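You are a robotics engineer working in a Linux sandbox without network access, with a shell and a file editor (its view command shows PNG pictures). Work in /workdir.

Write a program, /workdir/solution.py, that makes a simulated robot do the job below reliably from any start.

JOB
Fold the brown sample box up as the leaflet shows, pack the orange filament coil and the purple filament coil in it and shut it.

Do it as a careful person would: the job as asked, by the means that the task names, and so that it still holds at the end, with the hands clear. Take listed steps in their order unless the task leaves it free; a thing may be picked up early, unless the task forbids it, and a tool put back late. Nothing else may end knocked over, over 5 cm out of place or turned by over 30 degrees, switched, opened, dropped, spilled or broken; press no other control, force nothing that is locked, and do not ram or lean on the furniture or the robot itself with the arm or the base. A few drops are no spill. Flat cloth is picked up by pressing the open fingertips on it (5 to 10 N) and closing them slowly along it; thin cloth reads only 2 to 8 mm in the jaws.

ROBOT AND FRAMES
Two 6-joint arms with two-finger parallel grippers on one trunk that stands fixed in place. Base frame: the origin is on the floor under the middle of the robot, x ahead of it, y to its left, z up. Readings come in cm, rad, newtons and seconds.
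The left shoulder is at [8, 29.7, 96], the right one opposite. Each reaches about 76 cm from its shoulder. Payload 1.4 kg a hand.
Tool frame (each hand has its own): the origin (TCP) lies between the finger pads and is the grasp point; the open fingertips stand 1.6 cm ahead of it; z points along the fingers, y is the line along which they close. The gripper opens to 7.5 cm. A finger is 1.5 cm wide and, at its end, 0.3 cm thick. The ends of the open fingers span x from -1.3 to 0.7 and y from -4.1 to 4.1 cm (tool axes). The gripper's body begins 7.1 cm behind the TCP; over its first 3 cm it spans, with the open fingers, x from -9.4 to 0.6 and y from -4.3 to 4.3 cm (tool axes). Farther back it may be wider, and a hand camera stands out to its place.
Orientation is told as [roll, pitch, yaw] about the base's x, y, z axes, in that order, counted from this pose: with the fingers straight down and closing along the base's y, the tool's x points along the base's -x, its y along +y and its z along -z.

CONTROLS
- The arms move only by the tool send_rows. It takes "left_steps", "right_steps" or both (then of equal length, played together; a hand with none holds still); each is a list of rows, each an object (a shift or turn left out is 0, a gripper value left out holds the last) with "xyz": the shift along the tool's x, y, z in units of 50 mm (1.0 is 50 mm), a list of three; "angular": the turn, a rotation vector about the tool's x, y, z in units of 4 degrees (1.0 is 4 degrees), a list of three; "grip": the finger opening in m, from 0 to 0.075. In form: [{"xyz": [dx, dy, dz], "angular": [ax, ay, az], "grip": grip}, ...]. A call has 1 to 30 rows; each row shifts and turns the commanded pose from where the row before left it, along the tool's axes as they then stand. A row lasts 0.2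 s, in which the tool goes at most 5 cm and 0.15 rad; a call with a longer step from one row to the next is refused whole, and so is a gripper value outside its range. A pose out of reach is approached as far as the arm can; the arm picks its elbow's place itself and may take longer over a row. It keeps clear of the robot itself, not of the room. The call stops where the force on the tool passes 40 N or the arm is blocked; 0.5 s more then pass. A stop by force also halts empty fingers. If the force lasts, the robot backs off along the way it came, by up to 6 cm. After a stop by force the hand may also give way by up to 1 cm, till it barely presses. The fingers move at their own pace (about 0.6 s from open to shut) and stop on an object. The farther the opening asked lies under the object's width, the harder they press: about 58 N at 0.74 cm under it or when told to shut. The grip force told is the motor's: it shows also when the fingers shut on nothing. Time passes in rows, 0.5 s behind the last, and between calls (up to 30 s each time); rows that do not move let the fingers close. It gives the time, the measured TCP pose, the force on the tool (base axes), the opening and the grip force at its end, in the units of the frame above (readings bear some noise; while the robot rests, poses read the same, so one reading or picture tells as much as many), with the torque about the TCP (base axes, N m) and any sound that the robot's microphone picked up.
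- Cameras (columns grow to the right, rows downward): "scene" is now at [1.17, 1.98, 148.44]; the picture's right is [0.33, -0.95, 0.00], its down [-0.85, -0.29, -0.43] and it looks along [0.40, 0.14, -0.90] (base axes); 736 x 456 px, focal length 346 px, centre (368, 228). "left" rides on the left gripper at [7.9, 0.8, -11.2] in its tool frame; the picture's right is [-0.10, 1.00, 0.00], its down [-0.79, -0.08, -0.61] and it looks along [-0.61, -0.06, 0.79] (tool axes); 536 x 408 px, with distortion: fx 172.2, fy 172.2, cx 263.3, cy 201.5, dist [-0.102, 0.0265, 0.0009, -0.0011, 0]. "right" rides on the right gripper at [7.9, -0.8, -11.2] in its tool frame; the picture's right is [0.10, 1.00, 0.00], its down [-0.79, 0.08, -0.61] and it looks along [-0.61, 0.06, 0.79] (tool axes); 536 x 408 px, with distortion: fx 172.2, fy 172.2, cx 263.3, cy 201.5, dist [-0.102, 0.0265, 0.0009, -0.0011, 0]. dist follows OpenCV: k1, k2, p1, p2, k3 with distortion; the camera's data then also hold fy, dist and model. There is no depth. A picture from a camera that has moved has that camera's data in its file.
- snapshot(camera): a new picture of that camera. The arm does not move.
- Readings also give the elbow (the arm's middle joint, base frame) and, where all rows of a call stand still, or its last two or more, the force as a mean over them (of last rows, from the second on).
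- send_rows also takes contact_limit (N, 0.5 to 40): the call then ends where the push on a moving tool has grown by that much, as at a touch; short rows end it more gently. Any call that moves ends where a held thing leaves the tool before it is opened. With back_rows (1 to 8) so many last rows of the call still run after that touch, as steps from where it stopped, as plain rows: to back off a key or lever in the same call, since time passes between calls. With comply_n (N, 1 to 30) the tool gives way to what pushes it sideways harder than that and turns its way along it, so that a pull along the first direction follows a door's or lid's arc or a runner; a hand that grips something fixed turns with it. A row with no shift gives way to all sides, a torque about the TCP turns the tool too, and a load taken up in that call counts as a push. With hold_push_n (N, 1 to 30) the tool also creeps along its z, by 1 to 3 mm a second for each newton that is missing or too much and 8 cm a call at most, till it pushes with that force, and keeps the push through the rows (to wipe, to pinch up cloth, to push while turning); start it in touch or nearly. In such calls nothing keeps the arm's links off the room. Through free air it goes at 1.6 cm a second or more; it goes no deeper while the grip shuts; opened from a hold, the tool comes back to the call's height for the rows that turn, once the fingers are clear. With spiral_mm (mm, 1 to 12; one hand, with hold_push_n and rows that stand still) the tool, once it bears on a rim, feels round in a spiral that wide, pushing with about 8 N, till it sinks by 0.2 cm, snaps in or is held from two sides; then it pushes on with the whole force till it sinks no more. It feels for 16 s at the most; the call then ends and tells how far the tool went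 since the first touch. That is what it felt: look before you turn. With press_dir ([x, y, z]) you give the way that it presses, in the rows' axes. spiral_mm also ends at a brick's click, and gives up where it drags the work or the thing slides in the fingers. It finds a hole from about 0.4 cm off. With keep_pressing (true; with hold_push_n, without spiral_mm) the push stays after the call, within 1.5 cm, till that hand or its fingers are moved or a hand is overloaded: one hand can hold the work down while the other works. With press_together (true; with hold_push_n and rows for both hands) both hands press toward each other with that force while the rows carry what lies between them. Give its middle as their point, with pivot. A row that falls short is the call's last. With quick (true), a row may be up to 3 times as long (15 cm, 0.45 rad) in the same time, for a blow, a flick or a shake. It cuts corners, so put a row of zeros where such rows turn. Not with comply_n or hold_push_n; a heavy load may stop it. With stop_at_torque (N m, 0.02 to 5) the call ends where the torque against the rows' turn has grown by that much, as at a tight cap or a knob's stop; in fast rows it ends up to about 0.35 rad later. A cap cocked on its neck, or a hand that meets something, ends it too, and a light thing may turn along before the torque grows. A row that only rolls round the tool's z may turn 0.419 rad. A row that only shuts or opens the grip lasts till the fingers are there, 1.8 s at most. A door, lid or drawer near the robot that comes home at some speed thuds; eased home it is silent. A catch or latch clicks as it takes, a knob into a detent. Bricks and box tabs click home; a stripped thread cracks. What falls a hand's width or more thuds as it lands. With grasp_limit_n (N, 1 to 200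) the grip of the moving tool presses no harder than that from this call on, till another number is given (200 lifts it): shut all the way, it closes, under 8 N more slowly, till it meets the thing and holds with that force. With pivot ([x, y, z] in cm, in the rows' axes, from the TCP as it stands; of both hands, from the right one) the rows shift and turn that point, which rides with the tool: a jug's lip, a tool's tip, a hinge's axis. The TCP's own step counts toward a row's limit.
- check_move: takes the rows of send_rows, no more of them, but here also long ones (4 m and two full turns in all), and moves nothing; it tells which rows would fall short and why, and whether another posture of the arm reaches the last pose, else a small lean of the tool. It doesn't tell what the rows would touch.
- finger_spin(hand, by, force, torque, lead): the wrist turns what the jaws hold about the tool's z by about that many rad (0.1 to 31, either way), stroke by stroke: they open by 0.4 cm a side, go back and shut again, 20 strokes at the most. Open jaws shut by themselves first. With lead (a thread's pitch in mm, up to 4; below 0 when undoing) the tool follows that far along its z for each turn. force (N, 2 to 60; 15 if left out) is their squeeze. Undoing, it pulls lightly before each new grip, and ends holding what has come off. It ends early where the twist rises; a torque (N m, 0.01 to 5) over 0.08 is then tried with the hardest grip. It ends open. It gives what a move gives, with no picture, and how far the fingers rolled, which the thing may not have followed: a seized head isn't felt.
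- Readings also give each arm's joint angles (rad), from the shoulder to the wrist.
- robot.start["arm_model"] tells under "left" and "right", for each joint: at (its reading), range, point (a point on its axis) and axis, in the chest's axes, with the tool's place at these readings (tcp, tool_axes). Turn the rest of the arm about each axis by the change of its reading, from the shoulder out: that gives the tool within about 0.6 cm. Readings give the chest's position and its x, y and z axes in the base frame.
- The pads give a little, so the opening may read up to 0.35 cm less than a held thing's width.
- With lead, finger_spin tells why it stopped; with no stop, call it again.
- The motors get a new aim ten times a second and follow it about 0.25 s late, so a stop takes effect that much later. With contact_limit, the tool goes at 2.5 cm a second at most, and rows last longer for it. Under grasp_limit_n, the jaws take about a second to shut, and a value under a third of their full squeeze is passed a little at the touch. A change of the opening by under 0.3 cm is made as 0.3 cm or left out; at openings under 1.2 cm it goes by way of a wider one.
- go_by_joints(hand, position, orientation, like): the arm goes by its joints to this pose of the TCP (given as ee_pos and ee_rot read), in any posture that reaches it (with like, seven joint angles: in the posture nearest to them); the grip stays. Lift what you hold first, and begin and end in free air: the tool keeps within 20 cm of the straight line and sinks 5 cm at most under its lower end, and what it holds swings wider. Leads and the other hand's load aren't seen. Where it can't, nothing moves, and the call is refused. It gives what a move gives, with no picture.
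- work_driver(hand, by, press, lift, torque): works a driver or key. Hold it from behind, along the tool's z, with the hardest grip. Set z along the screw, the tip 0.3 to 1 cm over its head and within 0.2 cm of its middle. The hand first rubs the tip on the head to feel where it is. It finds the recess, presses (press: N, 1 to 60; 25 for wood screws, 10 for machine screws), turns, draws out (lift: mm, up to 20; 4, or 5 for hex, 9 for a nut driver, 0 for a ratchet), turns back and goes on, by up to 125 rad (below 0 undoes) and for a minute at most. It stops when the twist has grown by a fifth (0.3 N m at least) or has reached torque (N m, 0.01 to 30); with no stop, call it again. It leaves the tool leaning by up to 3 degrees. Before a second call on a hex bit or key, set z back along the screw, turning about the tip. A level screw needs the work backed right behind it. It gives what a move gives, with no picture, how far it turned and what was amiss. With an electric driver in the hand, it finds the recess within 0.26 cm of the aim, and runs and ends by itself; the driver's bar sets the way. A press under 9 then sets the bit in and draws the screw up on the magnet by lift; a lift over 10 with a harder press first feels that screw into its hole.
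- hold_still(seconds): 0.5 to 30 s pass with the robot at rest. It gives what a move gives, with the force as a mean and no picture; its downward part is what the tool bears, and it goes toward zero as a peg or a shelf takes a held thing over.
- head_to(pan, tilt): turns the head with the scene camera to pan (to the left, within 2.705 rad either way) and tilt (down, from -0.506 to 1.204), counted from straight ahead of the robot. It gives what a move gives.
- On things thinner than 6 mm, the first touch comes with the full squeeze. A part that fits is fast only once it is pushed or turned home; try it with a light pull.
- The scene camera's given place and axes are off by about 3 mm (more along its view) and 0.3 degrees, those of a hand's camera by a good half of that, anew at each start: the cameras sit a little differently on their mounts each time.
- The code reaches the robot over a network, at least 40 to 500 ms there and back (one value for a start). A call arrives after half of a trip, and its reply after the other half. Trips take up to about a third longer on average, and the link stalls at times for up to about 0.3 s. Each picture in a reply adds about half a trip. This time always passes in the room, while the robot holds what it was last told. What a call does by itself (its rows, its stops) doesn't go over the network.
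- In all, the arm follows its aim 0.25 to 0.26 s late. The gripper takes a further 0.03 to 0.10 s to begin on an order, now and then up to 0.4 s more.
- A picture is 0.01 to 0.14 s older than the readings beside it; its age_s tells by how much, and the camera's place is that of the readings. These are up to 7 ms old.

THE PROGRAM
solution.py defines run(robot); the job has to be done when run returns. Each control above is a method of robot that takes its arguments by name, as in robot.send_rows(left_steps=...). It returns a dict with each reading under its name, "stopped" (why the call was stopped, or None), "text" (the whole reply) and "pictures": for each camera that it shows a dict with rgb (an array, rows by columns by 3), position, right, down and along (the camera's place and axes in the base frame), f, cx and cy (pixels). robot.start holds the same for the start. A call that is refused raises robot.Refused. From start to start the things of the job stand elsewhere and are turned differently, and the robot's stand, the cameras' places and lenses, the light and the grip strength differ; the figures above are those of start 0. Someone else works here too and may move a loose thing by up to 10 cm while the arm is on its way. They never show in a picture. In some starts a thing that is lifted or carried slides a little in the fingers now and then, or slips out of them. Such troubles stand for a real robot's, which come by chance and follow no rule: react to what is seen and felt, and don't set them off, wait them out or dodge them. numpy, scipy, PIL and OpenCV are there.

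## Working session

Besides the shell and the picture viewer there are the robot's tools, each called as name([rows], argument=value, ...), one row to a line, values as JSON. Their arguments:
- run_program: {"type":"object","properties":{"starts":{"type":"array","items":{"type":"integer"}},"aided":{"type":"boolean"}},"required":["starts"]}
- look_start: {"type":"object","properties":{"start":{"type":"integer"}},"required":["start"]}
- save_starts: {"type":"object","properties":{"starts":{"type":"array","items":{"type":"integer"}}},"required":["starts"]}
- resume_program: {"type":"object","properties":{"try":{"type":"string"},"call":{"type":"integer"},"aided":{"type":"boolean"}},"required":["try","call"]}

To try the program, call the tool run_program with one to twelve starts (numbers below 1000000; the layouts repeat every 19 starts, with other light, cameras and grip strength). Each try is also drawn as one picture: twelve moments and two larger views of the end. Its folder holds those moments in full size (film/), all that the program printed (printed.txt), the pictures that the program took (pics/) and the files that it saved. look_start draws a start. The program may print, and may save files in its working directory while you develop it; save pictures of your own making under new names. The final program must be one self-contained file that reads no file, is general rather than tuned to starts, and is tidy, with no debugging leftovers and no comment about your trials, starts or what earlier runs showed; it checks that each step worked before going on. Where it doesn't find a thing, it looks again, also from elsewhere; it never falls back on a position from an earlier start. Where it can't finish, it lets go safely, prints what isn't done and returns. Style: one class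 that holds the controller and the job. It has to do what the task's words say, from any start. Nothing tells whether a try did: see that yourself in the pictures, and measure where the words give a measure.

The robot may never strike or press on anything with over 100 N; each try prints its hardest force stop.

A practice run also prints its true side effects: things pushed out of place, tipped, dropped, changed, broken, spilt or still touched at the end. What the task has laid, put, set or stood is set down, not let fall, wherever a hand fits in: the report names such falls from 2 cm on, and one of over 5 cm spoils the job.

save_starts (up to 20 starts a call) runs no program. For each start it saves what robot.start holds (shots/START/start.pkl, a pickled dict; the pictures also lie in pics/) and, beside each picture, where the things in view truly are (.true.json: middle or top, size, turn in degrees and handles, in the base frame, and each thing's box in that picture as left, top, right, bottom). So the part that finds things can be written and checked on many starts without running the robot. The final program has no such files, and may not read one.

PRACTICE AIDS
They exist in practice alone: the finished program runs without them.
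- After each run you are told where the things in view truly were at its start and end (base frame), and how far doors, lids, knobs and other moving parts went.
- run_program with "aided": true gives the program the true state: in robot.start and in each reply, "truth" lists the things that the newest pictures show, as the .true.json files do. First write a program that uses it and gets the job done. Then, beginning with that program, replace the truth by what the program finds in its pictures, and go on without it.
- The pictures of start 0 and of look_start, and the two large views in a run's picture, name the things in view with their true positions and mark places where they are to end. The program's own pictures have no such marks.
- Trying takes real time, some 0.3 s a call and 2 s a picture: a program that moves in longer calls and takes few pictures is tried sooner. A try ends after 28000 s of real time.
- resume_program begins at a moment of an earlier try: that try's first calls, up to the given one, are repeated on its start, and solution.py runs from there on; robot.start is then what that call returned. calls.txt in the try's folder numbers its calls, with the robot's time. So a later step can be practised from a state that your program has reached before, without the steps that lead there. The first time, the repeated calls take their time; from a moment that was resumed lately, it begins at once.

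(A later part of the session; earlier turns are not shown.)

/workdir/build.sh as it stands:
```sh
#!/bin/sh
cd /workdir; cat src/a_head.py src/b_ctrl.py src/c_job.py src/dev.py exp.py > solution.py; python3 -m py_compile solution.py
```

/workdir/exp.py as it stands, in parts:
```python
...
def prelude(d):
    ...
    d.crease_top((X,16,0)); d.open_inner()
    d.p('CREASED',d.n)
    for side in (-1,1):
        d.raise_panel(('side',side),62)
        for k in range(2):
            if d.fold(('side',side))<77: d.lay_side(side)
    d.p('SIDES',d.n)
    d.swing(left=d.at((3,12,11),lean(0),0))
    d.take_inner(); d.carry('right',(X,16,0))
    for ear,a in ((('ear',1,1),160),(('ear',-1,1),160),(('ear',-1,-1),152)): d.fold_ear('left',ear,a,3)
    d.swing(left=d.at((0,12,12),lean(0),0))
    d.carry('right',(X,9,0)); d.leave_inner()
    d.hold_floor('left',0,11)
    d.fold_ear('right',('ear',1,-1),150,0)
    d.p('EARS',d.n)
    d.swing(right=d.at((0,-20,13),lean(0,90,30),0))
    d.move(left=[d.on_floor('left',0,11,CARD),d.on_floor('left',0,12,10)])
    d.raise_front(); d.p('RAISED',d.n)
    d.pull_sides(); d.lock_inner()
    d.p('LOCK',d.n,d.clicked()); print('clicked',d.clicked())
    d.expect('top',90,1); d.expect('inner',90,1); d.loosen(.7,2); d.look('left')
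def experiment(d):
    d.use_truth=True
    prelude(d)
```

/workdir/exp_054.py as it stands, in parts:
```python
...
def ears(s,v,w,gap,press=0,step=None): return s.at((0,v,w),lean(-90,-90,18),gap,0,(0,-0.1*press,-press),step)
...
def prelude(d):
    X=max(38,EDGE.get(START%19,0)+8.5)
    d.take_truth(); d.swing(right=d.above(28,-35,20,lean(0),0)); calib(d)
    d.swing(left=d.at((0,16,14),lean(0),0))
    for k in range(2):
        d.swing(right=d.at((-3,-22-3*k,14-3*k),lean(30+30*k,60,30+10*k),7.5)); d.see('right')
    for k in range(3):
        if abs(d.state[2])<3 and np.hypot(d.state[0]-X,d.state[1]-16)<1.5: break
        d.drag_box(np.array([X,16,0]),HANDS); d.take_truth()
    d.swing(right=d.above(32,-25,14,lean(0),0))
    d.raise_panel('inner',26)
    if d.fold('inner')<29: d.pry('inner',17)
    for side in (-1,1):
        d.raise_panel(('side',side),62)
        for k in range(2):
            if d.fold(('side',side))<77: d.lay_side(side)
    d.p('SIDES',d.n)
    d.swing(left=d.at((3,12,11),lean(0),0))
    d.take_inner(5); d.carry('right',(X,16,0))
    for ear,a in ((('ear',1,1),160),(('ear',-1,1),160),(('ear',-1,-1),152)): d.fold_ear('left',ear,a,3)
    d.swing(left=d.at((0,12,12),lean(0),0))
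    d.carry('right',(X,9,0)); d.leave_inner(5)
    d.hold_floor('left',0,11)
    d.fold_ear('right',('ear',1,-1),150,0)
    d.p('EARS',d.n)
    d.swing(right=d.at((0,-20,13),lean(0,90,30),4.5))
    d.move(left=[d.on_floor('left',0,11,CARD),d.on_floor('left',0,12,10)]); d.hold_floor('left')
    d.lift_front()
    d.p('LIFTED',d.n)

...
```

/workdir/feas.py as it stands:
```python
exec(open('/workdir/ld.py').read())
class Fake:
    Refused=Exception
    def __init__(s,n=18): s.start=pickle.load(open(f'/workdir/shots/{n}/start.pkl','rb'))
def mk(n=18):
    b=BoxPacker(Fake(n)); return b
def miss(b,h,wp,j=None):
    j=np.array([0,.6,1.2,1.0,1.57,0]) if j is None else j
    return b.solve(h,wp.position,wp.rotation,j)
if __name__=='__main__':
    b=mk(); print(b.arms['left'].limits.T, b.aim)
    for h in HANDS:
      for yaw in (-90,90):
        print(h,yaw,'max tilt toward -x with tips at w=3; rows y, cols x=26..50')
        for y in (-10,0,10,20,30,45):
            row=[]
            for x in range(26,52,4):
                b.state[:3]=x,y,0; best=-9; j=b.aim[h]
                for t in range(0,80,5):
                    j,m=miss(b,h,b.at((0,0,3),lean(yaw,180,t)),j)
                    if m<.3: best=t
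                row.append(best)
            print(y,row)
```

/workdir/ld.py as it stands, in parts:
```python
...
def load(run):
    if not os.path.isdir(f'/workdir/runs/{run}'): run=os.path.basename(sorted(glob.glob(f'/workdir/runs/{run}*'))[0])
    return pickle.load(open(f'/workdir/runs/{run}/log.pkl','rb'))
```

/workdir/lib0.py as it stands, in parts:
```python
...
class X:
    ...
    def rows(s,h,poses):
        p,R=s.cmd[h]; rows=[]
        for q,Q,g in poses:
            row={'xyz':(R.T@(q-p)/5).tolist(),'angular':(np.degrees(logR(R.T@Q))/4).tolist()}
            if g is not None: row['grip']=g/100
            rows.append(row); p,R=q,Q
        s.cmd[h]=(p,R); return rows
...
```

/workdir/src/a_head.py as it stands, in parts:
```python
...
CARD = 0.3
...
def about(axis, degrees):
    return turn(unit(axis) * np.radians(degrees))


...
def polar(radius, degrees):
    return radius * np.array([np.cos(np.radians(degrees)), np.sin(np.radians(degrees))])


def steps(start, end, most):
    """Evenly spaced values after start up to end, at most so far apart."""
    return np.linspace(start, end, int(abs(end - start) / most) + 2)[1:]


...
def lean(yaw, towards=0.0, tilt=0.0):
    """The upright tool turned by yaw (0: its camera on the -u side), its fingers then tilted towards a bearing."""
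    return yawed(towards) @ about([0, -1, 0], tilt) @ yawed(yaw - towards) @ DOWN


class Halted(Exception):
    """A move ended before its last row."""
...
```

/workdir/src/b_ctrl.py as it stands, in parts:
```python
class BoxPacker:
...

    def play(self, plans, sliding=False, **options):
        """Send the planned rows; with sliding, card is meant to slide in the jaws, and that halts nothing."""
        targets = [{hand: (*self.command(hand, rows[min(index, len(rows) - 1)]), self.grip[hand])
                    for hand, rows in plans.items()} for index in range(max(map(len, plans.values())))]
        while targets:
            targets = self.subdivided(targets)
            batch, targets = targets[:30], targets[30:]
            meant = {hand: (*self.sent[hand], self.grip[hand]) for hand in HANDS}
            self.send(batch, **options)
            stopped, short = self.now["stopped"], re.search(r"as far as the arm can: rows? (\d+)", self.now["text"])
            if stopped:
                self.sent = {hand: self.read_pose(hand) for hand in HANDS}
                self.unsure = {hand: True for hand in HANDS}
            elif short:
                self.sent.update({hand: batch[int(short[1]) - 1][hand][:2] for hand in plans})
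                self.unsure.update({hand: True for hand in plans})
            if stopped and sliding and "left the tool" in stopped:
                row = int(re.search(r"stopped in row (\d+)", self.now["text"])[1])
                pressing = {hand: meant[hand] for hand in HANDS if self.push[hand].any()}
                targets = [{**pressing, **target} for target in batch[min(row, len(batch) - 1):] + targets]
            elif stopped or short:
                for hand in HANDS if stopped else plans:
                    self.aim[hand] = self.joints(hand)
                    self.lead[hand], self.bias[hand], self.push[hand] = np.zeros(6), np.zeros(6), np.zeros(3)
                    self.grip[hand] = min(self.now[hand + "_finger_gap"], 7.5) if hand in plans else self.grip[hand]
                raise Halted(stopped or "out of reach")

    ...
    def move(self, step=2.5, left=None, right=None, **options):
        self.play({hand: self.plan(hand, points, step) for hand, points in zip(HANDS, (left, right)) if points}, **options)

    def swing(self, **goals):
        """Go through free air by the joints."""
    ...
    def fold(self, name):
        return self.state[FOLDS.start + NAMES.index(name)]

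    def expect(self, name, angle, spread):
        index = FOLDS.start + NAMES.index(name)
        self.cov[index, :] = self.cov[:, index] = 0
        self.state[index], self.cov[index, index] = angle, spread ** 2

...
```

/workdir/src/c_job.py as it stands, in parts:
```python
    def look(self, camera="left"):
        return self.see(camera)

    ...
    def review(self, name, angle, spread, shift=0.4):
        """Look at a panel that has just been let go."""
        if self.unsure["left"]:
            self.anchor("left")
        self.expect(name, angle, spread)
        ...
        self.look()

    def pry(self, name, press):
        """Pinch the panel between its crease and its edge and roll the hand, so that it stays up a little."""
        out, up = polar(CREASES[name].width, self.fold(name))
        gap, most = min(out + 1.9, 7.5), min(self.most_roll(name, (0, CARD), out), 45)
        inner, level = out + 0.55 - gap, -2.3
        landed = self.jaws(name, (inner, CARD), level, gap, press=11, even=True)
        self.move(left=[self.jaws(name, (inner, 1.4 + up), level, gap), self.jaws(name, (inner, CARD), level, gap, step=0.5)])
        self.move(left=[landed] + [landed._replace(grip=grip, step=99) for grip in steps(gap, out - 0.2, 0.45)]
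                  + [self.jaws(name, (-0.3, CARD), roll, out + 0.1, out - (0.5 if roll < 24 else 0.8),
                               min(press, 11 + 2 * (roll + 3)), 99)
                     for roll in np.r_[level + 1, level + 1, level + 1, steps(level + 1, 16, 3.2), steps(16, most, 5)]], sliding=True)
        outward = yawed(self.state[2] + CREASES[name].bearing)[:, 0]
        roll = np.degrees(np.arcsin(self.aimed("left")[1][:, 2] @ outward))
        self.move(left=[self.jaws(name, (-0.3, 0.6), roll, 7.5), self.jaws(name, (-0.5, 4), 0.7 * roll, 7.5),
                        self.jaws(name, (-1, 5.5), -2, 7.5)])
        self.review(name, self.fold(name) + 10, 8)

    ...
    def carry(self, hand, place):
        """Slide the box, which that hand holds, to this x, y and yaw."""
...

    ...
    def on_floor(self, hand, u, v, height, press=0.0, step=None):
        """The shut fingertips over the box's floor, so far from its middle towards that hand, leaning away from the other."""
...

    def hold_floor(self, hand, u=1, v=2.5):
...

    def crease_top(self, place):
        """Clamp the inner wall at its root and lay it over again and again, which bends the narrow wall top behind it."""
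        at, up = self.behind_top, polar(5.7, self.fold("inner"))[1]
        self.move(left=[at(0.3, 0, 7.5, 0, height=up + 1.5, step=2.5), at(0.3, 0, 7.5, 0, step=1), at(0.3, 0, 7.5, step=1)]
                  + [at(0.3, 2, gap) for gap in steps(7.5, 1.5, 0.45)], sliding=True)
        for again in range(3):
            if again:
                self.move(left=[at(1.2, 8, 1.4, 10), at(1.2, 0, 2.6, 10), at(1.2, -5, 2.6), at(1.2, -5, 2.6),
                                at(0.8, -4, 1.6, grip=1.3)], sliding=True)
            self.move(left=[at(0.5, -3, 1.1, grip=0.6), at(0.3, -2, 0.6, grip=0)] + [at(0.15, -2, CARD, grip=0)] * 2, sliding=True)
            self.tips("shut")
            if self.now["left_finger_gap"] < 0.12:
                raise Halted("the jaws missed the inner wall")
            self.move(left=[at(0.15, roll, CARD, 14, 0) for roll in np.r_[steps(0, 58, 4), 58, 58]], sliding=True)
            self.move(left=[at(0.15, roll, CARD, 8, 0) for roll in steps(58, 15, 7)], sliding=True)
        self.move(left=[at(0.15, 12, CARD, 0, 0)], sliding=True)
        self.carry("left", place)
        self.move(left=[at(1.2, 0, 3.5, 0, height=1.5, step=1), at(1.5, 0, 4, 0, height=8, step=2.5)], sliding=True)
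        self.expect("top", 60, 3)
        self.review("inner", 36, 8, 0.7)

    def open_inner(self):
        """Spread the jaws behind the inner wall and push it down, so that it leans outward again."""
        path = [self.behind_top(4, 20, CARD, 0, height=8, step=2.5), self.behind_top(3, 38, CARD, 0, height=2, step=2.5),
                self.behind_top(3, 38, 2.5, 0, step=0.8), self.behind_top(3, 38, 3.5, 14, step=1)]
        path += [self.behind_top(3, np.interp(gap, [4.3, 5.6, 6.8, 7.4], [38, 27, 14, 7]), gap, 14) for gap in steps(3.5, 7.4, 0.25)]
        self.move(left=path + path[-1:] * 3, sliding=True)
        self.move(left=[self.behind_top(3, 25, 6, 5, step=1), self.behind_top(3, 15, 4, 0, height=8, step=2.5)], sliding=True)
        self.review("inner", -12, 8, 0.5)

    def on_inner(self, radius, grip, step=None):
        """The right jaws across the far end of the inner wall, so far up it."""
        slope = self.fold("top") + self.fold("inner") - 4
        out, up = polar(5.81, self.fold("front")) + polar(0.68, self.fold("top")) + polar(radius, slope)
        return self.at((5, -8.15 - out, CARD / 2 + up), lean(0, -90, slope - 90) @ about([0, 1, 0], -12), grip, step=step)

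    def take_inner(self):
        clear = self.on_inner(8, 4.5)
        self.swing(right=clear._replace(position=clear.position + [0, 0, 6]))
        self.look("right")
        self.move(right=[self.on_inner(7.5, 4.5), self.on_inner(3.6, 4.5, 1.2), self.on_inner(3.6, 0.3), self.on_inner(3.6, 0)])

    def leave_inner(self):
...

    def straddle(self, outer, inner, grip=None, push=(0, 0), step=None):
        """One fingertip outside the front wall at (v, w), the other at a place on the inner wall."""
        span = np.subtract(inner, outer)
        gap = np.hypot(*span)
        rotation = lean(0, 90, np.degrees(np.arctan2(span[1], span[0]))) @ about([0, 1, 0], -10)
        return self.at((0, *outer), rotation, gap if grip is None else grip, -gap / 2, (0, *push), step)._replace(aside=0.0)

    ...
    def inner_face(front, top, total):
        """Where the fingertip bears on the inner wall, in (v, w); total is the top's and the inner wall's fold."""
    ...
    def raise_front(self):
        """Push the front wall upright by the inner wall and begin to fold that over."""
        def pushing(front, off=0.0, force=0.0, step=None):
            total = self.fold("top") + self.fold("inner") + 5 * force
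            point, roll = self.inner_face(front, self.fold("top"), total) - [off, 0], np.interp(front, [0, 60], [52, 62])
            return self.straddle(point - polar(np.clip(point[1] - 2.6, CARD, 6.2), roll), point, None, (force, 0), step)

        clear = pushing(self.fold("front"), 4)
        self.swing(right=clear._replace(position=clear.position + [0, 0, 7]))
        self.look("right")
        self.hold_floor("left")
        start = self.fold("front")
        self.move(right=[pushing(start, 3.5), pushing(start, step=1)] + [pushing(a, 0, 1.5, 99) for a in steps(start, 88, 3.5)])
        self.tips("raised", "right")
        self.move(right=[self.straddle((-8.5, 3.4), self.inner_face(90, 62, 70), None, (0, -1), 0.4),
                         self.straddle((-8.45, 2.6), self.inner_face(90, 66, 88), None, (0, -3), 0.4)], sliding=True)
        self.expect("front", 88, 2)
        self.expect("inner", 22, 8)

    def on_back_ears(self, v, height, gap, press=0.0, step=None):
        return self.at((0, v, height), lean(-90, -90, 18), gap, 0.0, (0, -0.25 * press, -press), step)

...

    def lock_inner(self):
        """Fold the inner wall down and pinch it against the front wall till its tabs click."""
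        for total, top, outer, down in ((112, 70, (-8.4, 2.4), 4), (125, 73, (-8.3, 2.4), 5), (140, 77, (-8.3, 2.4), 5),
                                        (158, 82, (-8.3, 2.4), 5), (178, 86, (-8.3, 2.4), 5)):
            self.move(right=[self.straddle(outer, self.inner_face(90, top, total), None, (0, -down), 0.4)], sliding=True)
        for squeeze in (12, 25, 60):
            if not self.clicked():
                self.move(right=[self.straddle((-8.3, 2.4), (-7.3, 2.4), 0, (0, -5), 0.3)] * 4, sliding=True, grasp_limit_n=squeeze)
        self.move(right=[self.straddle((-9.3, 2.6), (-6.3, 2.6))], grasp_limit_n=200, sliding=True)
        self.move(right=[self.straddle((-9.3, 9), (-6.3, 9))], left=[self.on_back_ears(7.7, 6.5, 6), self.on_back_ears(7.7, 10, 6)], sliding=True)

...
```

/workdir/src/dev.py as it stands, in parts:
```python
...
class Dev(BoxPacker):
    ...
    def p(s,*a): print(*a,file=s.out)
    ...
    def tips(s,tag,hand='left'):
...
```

```bash
cd /workdir; python3 - <<'E'
s=open('src/c_job.py').read()
a=s.index('    def crease_top(self'); b=s.index('        self.move(left=[at(0.15, 12, CARD, 0, 0)]')
s=s[:a]+'''    def crease_top(self, place):
        """Clamp the inner wall at its root and lay it over, which softens the crease of the narrow wall top behind it."""
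        at, up = self.behind_top, polar(5.7, self.fold("inner"))[1]
        shut = [at(0.5, -3, 1.1, grip=0.6), at(0.3, -2, 0.6, grip=0), at(0.15, -2, CARD, grip=0), at(0.15, -2, CARD, grip=0)]
        self.move(left=[at(0.3, 0, 7.5, 0, height=up + 1.5, step=2.5), at(0.3, 0, 7.5, 0, step=1), at(0.3, 0, 7.5, step=1)]
                  + [at(0.3, 2, gap) for gap in steps(7.5, 1.5, 0.45)] + shut)
        if self.now["left_finger_gap"] < 0.12:
            raise Halted("the jaws missed the inner wall")
        self.move(left=[at(0.15, 0, CARD, 0, 0, step=1), at(1.2, 0, 3.4, 0, height=0.9, step=1), at(1.7, -3, 3.6, 0, height=0.9, step=1),
                        at(1.7, -5, 3.6, 0, step=0.5), at(1.7, -5, 3.6, step=1)]
                  + [at(1.7, -5, gap) for gap in (3.2, 2.8, 2.5, 2.2, 2.2)])
        self.tips("touch")
        gap = self.now["left_finger_gap"]
        self.move(left=[at(1.7 - 0.2 * part, 30 * part - 5, gap - 0.7 * part, grip=gap - 0.3 - 0.7 * part) for part in steps(0, 1, 0.1)])
        for _ in range(2):
            self.move(left=[at(1.2, 12, 1.8, 10), at(1.2, 0, 2.6, 10), at(1.2, -5, 2.6), at(1.2, -5, 2.6), at(0.8, -4, 1.6, grip=1.3)] + shut)
            self.move(left=[at(0.15, roll, CARD, 11, 0) for roll in np.r_[steps(0, 58, 4), 58, 58]])
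            self.move(left=[at(0.15, roll, CARD, 8, 0) for roll in steps(58, 15, 7)])
'''+s[b:]
s=s.replace('self.review("inner", -12, 8, 0.5)','self.expect("top", 20, 3)\n        self.review("inner", 27, 4, 0.5)')
a=s.index('    def on_inner(self'); b=s.index('    def straddle(self')
s=s[:a]+'''    def on_inner(self, u, radius, grip, step=None, front=0.0, roll=None, force=0.0):
        """The right jaws across the inner wall, so far up it; it stands on the front wall's end and leans by roll towards the lid."""
        roll = self.fold("top") + self.fold("inner") - 93 if roll is None else roll
        out, up = polar(5.81, front) + polar(0.68, front + 25) + polar(radius, 90 + roll)
        return self.at((u, -8.15 - out, CARD / 2 + up), lean(0, -90, roll) @ about([0, 1, 0], -12 if u else -22), grip,
                       0.0, (0, *polar(force, 90 - front)), step)

    def take_inner(self, u):
        clear = self.on_inner(u, 8, 4.5)
        self.swing(right=clear._replace(position=clear.position + [0, 0, 6]))
        self.look("right")
        self.move(right=[self.on_inner(u, 7.5, 4.5), self.on_inner(u, 3.6, 4.5, 1.2), self.on_inner(u, 3.6, 0.3), self.on_inner(u, 3.6, 0)])

    def leave_inner(self, u):
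        clear = self.on_inner(u, 8, 4.5)
        self.move(right=[self.on_inner(u, 3.6, 4.5), clear, clear._replace(position=clear.position + [0, 0, 6])])

    def lift_front(self):
        """Lift the front wall by the inner wall, so that it stays half up."""
        self.take_inner(0)
        start = self.fold("top") + self.fold("inner") - 93
        self.move(right=[self.on_inner(0, 3.6, 0, 99, a, np.interp(a, [0, 56, 84], [start, 12, 25]), 3.5) for a in steps(0, 84, 4)])
        self.move(right=[self.on_inner(0, 3.6, 0, 99, a, np.interp(a, [44, 84], [-2, 25])) for a in steps(84, 44, 6)]
                  + [self.on_inner(0, 3.6, 4.5, None, 43, -3), self.on_inner(0, 8, 4.5, None, 43, -3)])
        self.expect("front", 42, 6)
        self.expect("inner", self.fold("inner"), 4)

'''+s[b:]
s=s.replace('''        self.look("right")
        self.hold_floor("left")
        start = self.fold("front")''','''        self.look("right")
        start = self.fold("front")''')
s=s.replace('self.swing(right=clear._replace(position=clear.position + [0, 0, 7]))','self.move(right=[clear._replace(position=clear.position + [0, 0, 5]), clear])')
s=s.replace('self.inner_face(90, 62, 70)','self.inner_face(90, 32, 68)').replace('self.inner_face(90, 66, 88)','self.inner_face(90, 42, 88)')
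s=s.replace('self.expect("inner", 22, 8)','self.expect("top", 42, 3)\n        self.expect("inner", 44, 6)')
s=s.replace('((112, 70, (-8.4, 2.4), 4), (125, 73, (-8.3, 2.4), 5), (140, 77, (-8.3, 2.4), 5),','((112, 55, (-8.4, 2.4), 4), (125, 62, (-8.3, 2.4), 5), (140, 70, (-8.3, 2.4), 5),').replace('(158, 82, (-8.3','(158, 79, (-8.3')
a=s.index('    def on_back_ears(self'); b=s.index('    def lock_inner(self')
s=s[:a]+'''    def on_back_ears(self, height, gap, press=0.0, step=None):
        """The open fingers laid across the top edges of both back ears."""
        v = 7.82 + 3.7 * np.cos(np.radians(self.fold(("ear", -1, 1)) + self.fold(("ear", 1, 1))) / 2)
        return self.at((0, v - 1.7, height - 0.3), lean(-90, -90, self.TILT), gap, 0.0, (0, 0, -press), step)

    def pull_sides(self):
        """Press on the back ears and draw them together, which stands the side walls upright."""
        self.move(left=[self.on_floor("left", 1, 2.5, CARD), self.on_floor("left", 1, 4, 10), self.on_back_ears(10, 7.5)])
        self.look("left")
        self.move(left=[self.on_back_ears(7.5, 7.5), self.on_back_ears(6.2, 7.5, 0, 0.5), self.on_back_ears(6.2, 7.5, 8, 0.5)])
        self.move(left=[self.on_back_ears(6.2 - 0.7 * part, 7.5 - 2.4 * part, 10, 99) for part in steps(0, 1, 0.15)])

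'''+s[b:]
s=s.replace('left=[self.on_back_ears(7.7, 6.5, 6), self.on_back_ears(7.7, 10, 6)]','left=[self.on_back_ears(6.5, 6), self.on_back_ears(10, 6)]')
s=s.replace(', sliding=True','')
open('src/c_job.py','w').write(s)
s=open('src/b_ctrl.py').read()
s=s.replace('''def play(self, plans, sliding=False, **options):
        """Send the planned rows; with sliding, card is meant to slide in the jaws, and that halts nothing."""''','''def play(self, plans, **options):
        """Send the planned rows. Card is meant to slide in the jaws, so that halts nothing."""''').replace('if stopped and sliding and "left','if stopped and "left')
open('src/b_ctrl.py','w').write(s)
s=open('exp.py').read()
s=s.replace("d.take_inner();","d.take_inner(5);").replace("d.carry('right',(X,9,0)); d.leave_inner()","d.carry('right',(max(38,X-4),8,0)); d.leave_inner(5)")
s=s.replace("    d.raise_front();","    d.hold_floor('left'); d.lift_front(); d.p('LIFTED',d.n)\n    d.raise_front();").replace("    d.use_truth=True","    d.use_truth=True; d.TILT=55")
open('exp.py','w').write(s)
E
./build.sh; cat > f6.py <<'E'
exec(open('/workdir/feas.py').read().split("if __name__")[0])
b=mk(); b.expect(('ear',1,1),82,1);b.expect(('ear',-1,1),82,1)
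for X,Y in ((38,8),(39.5,8),(36,6)):
    b.state[:3]=X,Y,0; j=np.array([-.3,.6,1.2,1.0,1.57,0]); o=[]
    for b.TILT in (20,30,40,50,55,60,65):
        j,m=miss(b,'left',b.on_back_ears(6,7.5),j); o.append(round(float(m),1))
        if b.TILT==55: jj=j
    print(X,Y,o,jj)
print(b.arms['left'].limits.T)
E
python3 f6.py; grep -n "def load" -A6 ld.py | head; head -5 ld.py
```

```text
38 8 [0.0, 0.0, 0.0, 0.0, 0.0, 0.0, 0.0] [ 0.09  0.47  2.16  0.38  0.61 -1.41]
39.5 8 [0.0, 0.0, 0.0, 0.0, 0.0, 0.0, 0.0] [ 0.09  0.51  2.09  0.41  0.61 -1.42]
36 6 [0.0, 0.0, 0.0, 0.0, 0.0, 0.0, 0.0] [ 0.16  0.41  2.27  0.23  0.62 -1.29]
[[-2.58 -1.54  0.03 -1.54  0.03 -2.06]
 [ 3.02  2.06  3.05  1.54  3.11  2.06]]
3:def load(run):
4-    if not os.path.isdir(f'/workdir/runs/{run}'): run=os.path.basename(sorted(glob.glob(f'/workdir/runs/{run}*'))[0])
5-    return pickle.load(open(f'/workdir/runs/{run}/log.pkl','rb'))
exec(''.join(open('/workdir/src/'+f).read() for f in sorted(__import__('os').listdir('/workdir/src')) if f.endswith('.py')))
import glob
def load(run):
    if not os.path.isdir(f'/workdir/runs/{run}'): run=os.path.basename(sorted(glob.glob(f'/workdir/runs/{run}*'))[0])
    return pickle.load(open(f'/workdir/runs/{run}/log.pkl','rb'))
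```

```bash
cd /workdir; cat exp_046.py; python3 tr.py 046_start16 0 999 ts | tail -42 | cut -c1-150; ls runs | grep 046
```

```text
RESUME=('045_start31',290)
def experiment(d):
    s=d; d.use_truth=True
    for k in NAMES:
        if k in d.T: d.expect(k,d.T[k]['now'],1.5)
    d.take_truth()
    def on_lid(back,lid,r,roll,force,dip,off=0.0,step=0.6):
        v,w=np.array([8.15,.15])+polar(5.82,back)+polar(r,back+lid)+polar(.15+off,back+lid-90)
        return s.at((0,v,w),lean(0,-90,roll)@about([0,1,0],-10),0,0.0,(0,*(-polar(force,dip))),step)
    block=lean(0,90,30)@about([0,1,0],-10)
    s.swing(right=s.at((0,-13,9),block,0)); s.look('right')
    s.move(right=[s.at((0,-10.5,4.3),block),s.at((0,-8.5,4.3),block,step=0.7)])
    s.move(left=[on_lid(48,50,7,55,0,0,6,2.5),on_lid(48,50,4.5,55,0,0,2,2.5),on_lid(48,50,4.5,55,0,0,0)])
    for back,lid,roll,force,dip in ((56,52,55,2,10),(68,53,52,4,15),(80,54,48,5,20),(90,55,45,6,25),(90,62,42,6,35),(90,70,40,7,45),(90,78,36,8,52),(90,85,33,9,58),(90,92,30,11,62),(90,92,30,16,68)):
        s.move(left=[on_lid(back,lid,4.5,roll,force,dip)],right=[s.at((0,-8.4,4.3),block,push=(0,0.6*force*np.cos(np.radians(dip)),0))])
    s.p('PUSHED',s.n)
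    s.move(right=[s.at((0,-11,5),block),s.at((0,-11,10),block),s.at((0,-5.5,10),block)])
    s.move(right=[s.at((0,-5.5,6.1),block,step=0.6)])
    for f in (6,12): s.move(right=[s.at((0,-5.5,6.1),block,push=(0,0,-f))])
    s.now=s.robot.hold_still(seconds=3)
    s.move(left=[on_lid(90,90,4.5,30,0,0,0)]); s.move(left=[on_lid(90,90,3,30,0,0,6,2)])
    s.move(right=[s.at((0,-5.5,6.1),block)])
    s.move(right=[s.at((0,-5.5,7),block,step=0.5)])
    s.move(right=[s.at((0,-5.5,9),block,step=0.5)])
    s.move(right=[s.at((0,-14,14),block)])
    s.now=s.robot.hold_still(seconds=3); s.see('scene'); s.p(s.truth_text())
046_start31Traceback (most recent call last):
  File "/workdir/tr.py", line 7, in <module>
    for l in open(d[0]+'/trace.txt'):
                  ~^^^
IndexError: list index out of range
```

```bash
cd /workdir; python3 tr.py 046_start31 0 999 ts | tail -30 | cut -c1-150; python3 - <<'E'
from ld import load
l=load('055_start12')
for t in l[0]['reply']['truth']:
    if 'coil' in t['name'] or 'inside' in t['name']: print(t)
E
ls runs/045*; grep -n "" runs/045_start31/trace.txt | sed -n '/flap=/{p;q}' | cut -c1-80
```

```text
RESUMED ('045_start31', 290) ee diff ['(-0.01,0.01,0.02)', '(-0.01,0.01,-0.01)']
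#291 R(-0.1,-13.0,9.0) d(-0.1,-0.2,-0.5) F(5,2,-1) g0.0 front=90 top=84 inner=96 back=48 lid=50 flap=100 Sn=89 Wn=95 EnF=90 EnB=86 Sf=89 Wf=96 EfF=90 
#293 R(0,-8.5,4.3) d(0.3,0,0) F(-5,-3,2) g0.0
#294 L(0,11.6,9.0) d(0,-0.1,-0.3) F(2,3,1) g0.0
#295 L(0,10.2,9.3) d(-0.4,-0.6,-0.2) F(4,3,-3) g0.0 R(0,-8.4,4.3) d(0.4,0.4,0.2) F(-4,-3,3) g0.0 back=63 lid=56 box(39.0,4.7,2.5)
#296 L(0,8.1,9.5) d(-0.7,-0.8,-0.2) F(5,3,-2) g0.0 R(0,-8.4,4.3) d(0.4,0.7,0.3) F(-5,-5,2) g0.0 back=80 EnB=89 EfB=89 box(38.8,5.1,4.0)
#297 L(0,6.1,9.2) d(-0.8,-1.1,-0.2) F(0,1,-3) g0.0 R(0,-8.4,4.3) d(0.6,1.2,0.5) F(-3,-3,2) g0.0 back=86 lid=66 box(38.8,5.5,6.0)
#298 L(0,4.5,8.7) d(-0.7,-1.4,0.2) F(-4,2,1) g0.0 R(0,-8.4,4.3) d(0.7,1.3,0.7) F(-4,-3,2) g0.0 back=90 lid=70
#299 L(0,4.2,8.2) d(-0.8,-1.1,-0.1) F(-5,2,1) g0.0 R(0,-8.4,4.3) d(0.7,1.5,0.8) F(-5,-3,1) g0.0 lid=78
#300 L(0,4.0,7.7) d(-1.0,-0.8,-0.6) F(-5,3,2) g0.0 R(0,-8.4,4.3) d(0.8,1.5,0.8) F(-5,-4,1) g0.0 lid=88 box(38.6,5.9,6.0)
#301 L(0,3.8,7.1) d(-1.0,-0.8,-0.6) F(-5,2,3) g0.0 R(0,-8.4,4.3) d(0.7,1.5,0.8) F(-5,-2,1) g0.0 EnB=92 EfB=92
#302 L(0,3.7,6.5) d(-0.9,-0.8,-0.5) F(-5,1,6) g0.0 R(0,-8.4,4.3) d(0.7,1.5,0.8) F(-2,-3,1) g0.0 lid=92
#303 L(0,3.6,6.0) d(-1.0,-0.8,-0.1) F(-5,4,10) g0.0 R(0,-8.4,4.3) d(0.7,1.5,0.8) F(-5,-3,1) g0.0
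#304 L(0,3.6,6.0) d(-1.0,-0.7,-0.2) F(2,4,17) g0.0 R(0,-8.4,4.3) d(0.8,1.6,0.9) F(-3,-3,1) g0.0
PUSHED 304
#305 R(0,-5.5,10.0) d(0.1,0.1,-0.2) F(-5,-3,1) g0.0
#306 R(0,-5.5,6.1) d(0.1,0.1,-0.2) F(1,-1,3) g0.0
#307 R(0,-5.5,6.1) d(0,-0.1,-0.5) F(1,0,9) g0.0
#308 R(0,-5.5,6.1) d(-0.1,-0.3,-0.7) F(4,2,13) g0.0
#310 L(0,3.6,6.1) d(-0.5,-0.9,0.1) F(-2,0,-2) g0.0 top=87 inner=92
#311 L(0,5.1,12.1) d(-0.3,-0.4,-0.2) F(-1,-1,-3) g0.0
#312 R(0,-5.5,6.1) d(0.2,0,-0.2) F(-1,0,-1) g0.0 top=90
#313 R(0,-5.5,7.0) d(-0.4,-0.1,-0.5) F(0,0,-3) g0.0
#314 R(0,-5.5,9.0) d(-0.6,-0.2,-0.7) F(0,0,-4) g0.0 back=82 lid=56 EnB=89 EfB=89
#315 R(0,-14.0,14.0) d(0.1,-0.4,-0.4) F(2,1,-1) g0.0
#317 see s 0.31 err(0.5,-1.7,-4.6) top:84/90 inner:96/90 back:48/82 lid:50/56
front=90 front=0
{'name': 'orange filament coil', 'centre': [32.3, -21.4, 74.8], 'size': [10.8, 10.8, 1.7], 'yaw': 78.0, 'tilt': 0, 'foot_top_z': [74.0, 75.7]}
{'name': 'brown sample box inside', 'top': [36.4, 14.3, 74.3], 'size': [12.6, 12.6], 'yaw': -5.0}
{'name': 'purple filament coil', 'centre': [61.8, -16.3, 74.8], 'size': [10.8, 10.8, 1.7], 'yaw': -154.0, 'tilt': 0, 'foot_top_z': [74.0, 75.7]}
calls.txt
film
film.png
fit_179_left.jpg
fit_182_left.jpg
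fit_186_left.jpg
fit_190_left.jpg
fit_195_left.jpg
fit_200_left.jpg
fit_204_left.jpg
fit_208_left.jpg
fit_212_left.jpg
fit_217_left.jpg
fit_222_left.jpg
fit_226_left.jpg
fit_230_left.jpg
fit_234_left.jpg
fit_239_left.jpg
fit_244_left.jpg
fit_247_left.jpg
fit_251_left.jpg
fit_252_left.jpg
fit_254_left.jpg
fit_256_right.jpg
fit_263_left.jpg
fit_269_right.jpg
fit_271_right.jpg
fit_290_scene.jpg
log.pkl
pics
printed.txt
solution.py
trace.txt
9:#184 t=448 L(0,29.0,0.3) d(0.1,-0.3,-0.2) F(-3,2,21) g4.4 front=90 top=80 inne
```

View /workdir/runs/046_start31/film.png

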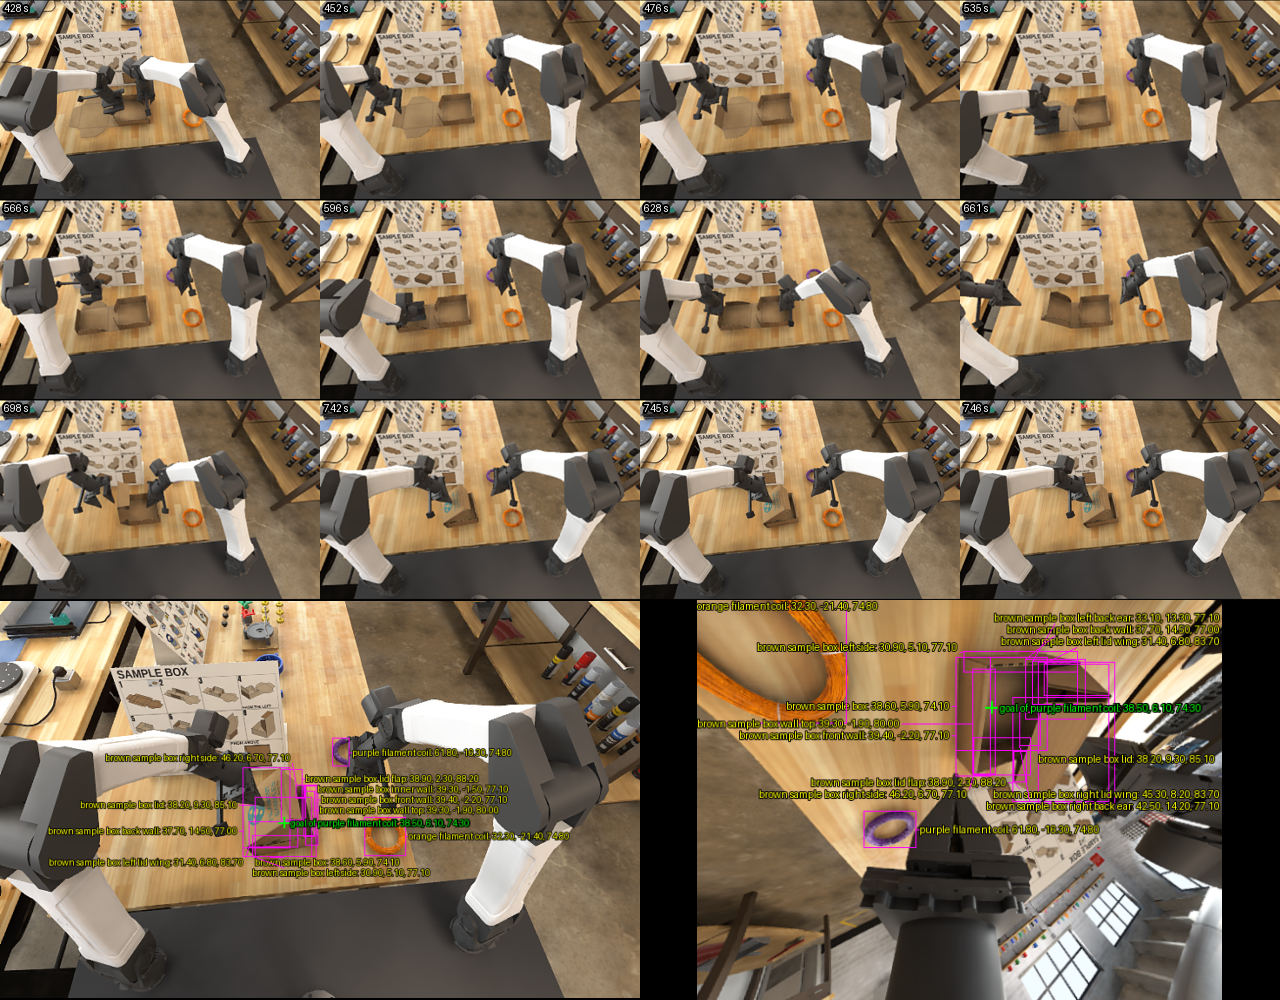

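```bash
cd /workdir; python3 tr.py 045_start31 180 275 ts | grep -v "^#[0-9]* see" | cut -c1-130 | awk 'NR<=14 || NR>44'; sed -n '/^def experiment/,$p' runs/045_start31/solution.py | cut -c1-200
```

```text
#180 L(0,32.0,8.9) d(0.1,-0.1,-0.2) F(0,0,3) g7.5
#181 L(0,28.3,4.0) d(-0.5,-0.1,-0.4) F(1,0,2) g7.5
#183 L(0,27.9,0.3) d(0.1,0,0.1) F(0,1,6) g6.9
#184 L(0,29.0,0.3) d(0.1,-0.3,-0.2) F(-3,2,21) g4.4 flap=48
#185 L(0,28.3,5.5) d(-0.4,0.1,-0.1) F(-5,-2,1) g7.5 flap=19
#187 L(0,27.9,0.3) d(0.2,-0.1,0.1) F(1,1,6) g6.6
#188 L(0,29.0,0.3) d(0.3,-0.5,-0.3) F(-4,2,21) g4.2 flap=70
#189 L(0,28.3,5.5) d(-0.4,0.2,-0.1) F(-6,-2,1) g7.5 flap=32
#191 L(0,29.1,2.8) d(-0.9,-0.4,-1.0) F(4,2,-3) g0.2 flap=85 lid=3 box(38.6,6.9,0.7)
#192 L(0,27.5,2.0) d(-0.3,-1.0,-0.9) F(-4,2,4) g0.2 flap=123 box(38.5,4.9,-1.0)
#194 L(0,25.8,6.3) d(-0.2,-0.2,-0.3) F(0,1,-2) g7.5 flap=69 lid=0 box(39.4,7.8,1.7)
#196 L(0,24.4,0.4) d(-0.2,-0.6,-0.3) F(-5,2,26) g4.2 flap=124
#197 L(0,25.4,0.4) d(-0.1,0.1,0.2) F(-2,-4,25) g2.1 flap=172
#199 L(0,24.4,6.4) d(0,-0.2,-0.1) F(0,-1,-3) g7.5 flap=99 box(39.8,9.6,1.8)
#245 L(4.2,23.0,9.0) d(0.1,0.3,0) F(-7,-1,0) g7.5
WINGS DONE 245
#246 L(-7.5,1.5,9.0) d(0.3,-0.2,-0.2) F(5,-4,-1) g4.0
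#248 L(-7.7,1.5,4.2) d(0.2,0,0) F(2,0,1) g0.2  box(38.7,9.4,2.4) tilt1
#249 L(-7.6,1.5,4.2) d(0.2,-0.1,0) F(4,-4,0) g0.2  box(38.3,9.0,-0.4) tilt1
#250 L(-8.5,1.5,9.0) d(0.3,-0.1,0.1) F(0,1,-3) g4.0
SHIFTED 252
#253 L(-0.2,27.8,9.0) d(-0.1,0.2,-0.2) F(6,1,1) g4.5
#255 R(0.7,-4.3,9.8) d(-0.1,-0.2,-0.8) F(6,4,-1) g0.0
#257 R(1.0,-2.5,0.3) d(0,0,-0.2) F(-1,-1,8) g0.0  box(38.2,8.3,0)
#258 R(1.0,-2.5,0.3) d(-0.1,-0.2,-0.3) F(1,2,10) g0.0
#259 L(0,28.8,3.1) d(-0.1,-0.5,-0.2) F(-2,-2,4) g0.2
#260 L(0,17.8,19.2) d(0.1,-1.5,-1.8) F(-3,4,-5) g0.2 Sn=88 flap=69 lid=60
#262 L(0,25.5,24.3) d(0,0.2,0) F(-5,-2,-2) g4.5 flap=86
#264 L(0,27.1,2.0) d(-0.6,-0.5,-0.4) F(2,3,-2) g0.0 lid=22
#265 L(0,5.9,16.0) d(-0.1,0,-0.2) F(4,4,1) g0.0 EfB=134 lid=89 Wn=104 Wf=105
#267 L(0,31.1,16.2) d(0,-0.3,-0.1) F(0,0,-3) g0.0 EnB=82 EfB=82 lid=45 back=10
#268 R(1.0,-29.5,14.0) d(-0.3,-0.2,-0.5) F(0,0,-3) g0.0 Wn=96 Wf=96
BACK RAISED 269
#270 R(0,-13.0,9.0) d(0,0,-0.4) F(-6,-2,0) g0.0
#272 R(0,-8.7,3.5) d(0.4,0.1,-0.1) F(-5,-3,1) g0.0
#273 L(0,12.0,3.0) d(-0.4,0.8,-0.9) F(3,6,-3) g0.0 back=20 box(38.6,7.4,-0.2)
#274 L(0,10.3,4.0) d(0.3,1.7,-1.1) F(3,15,-2) g2.9 lid=42 back=30 box(39.1,6.0,-1.3) tilt7
#275 L(0,8.9,4.6) d(-0.3,-0.7,0.1) F(4,5,-3) g5.5 EnB=90 EfB=90 lid=48 back=90 box(38.8,7.2,-0.2) tilt13
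def experiment(d):
    d.use_truth=True
    for k in NAMES:
        if k in d.T: d.expect(k,d.T[k]['now'],1.5)
    d.take_truth()
    d.swing(right=d.at((0,-22,14),lean(0),0))
    d.swing(left=d.at((0,16,14),lean(0),7.5)); d.look()
    d.raise_panel('flap',98)
    d.raise_panel(('wing',-1),92)
    d.raise_panel(('wing',1),92)
    d.p('WINGS DONE',d.n)
    d.shift_box((38,9,0)); d.look()
    d.p('SHIFTED',d.n)
    d.raise_back()
    d.p('BACK RAISED',d.n)
    d.take_truth()
    d.close_lid()
    d.now=d.robot.hold_still(seconds=3); d.see('scene')
```

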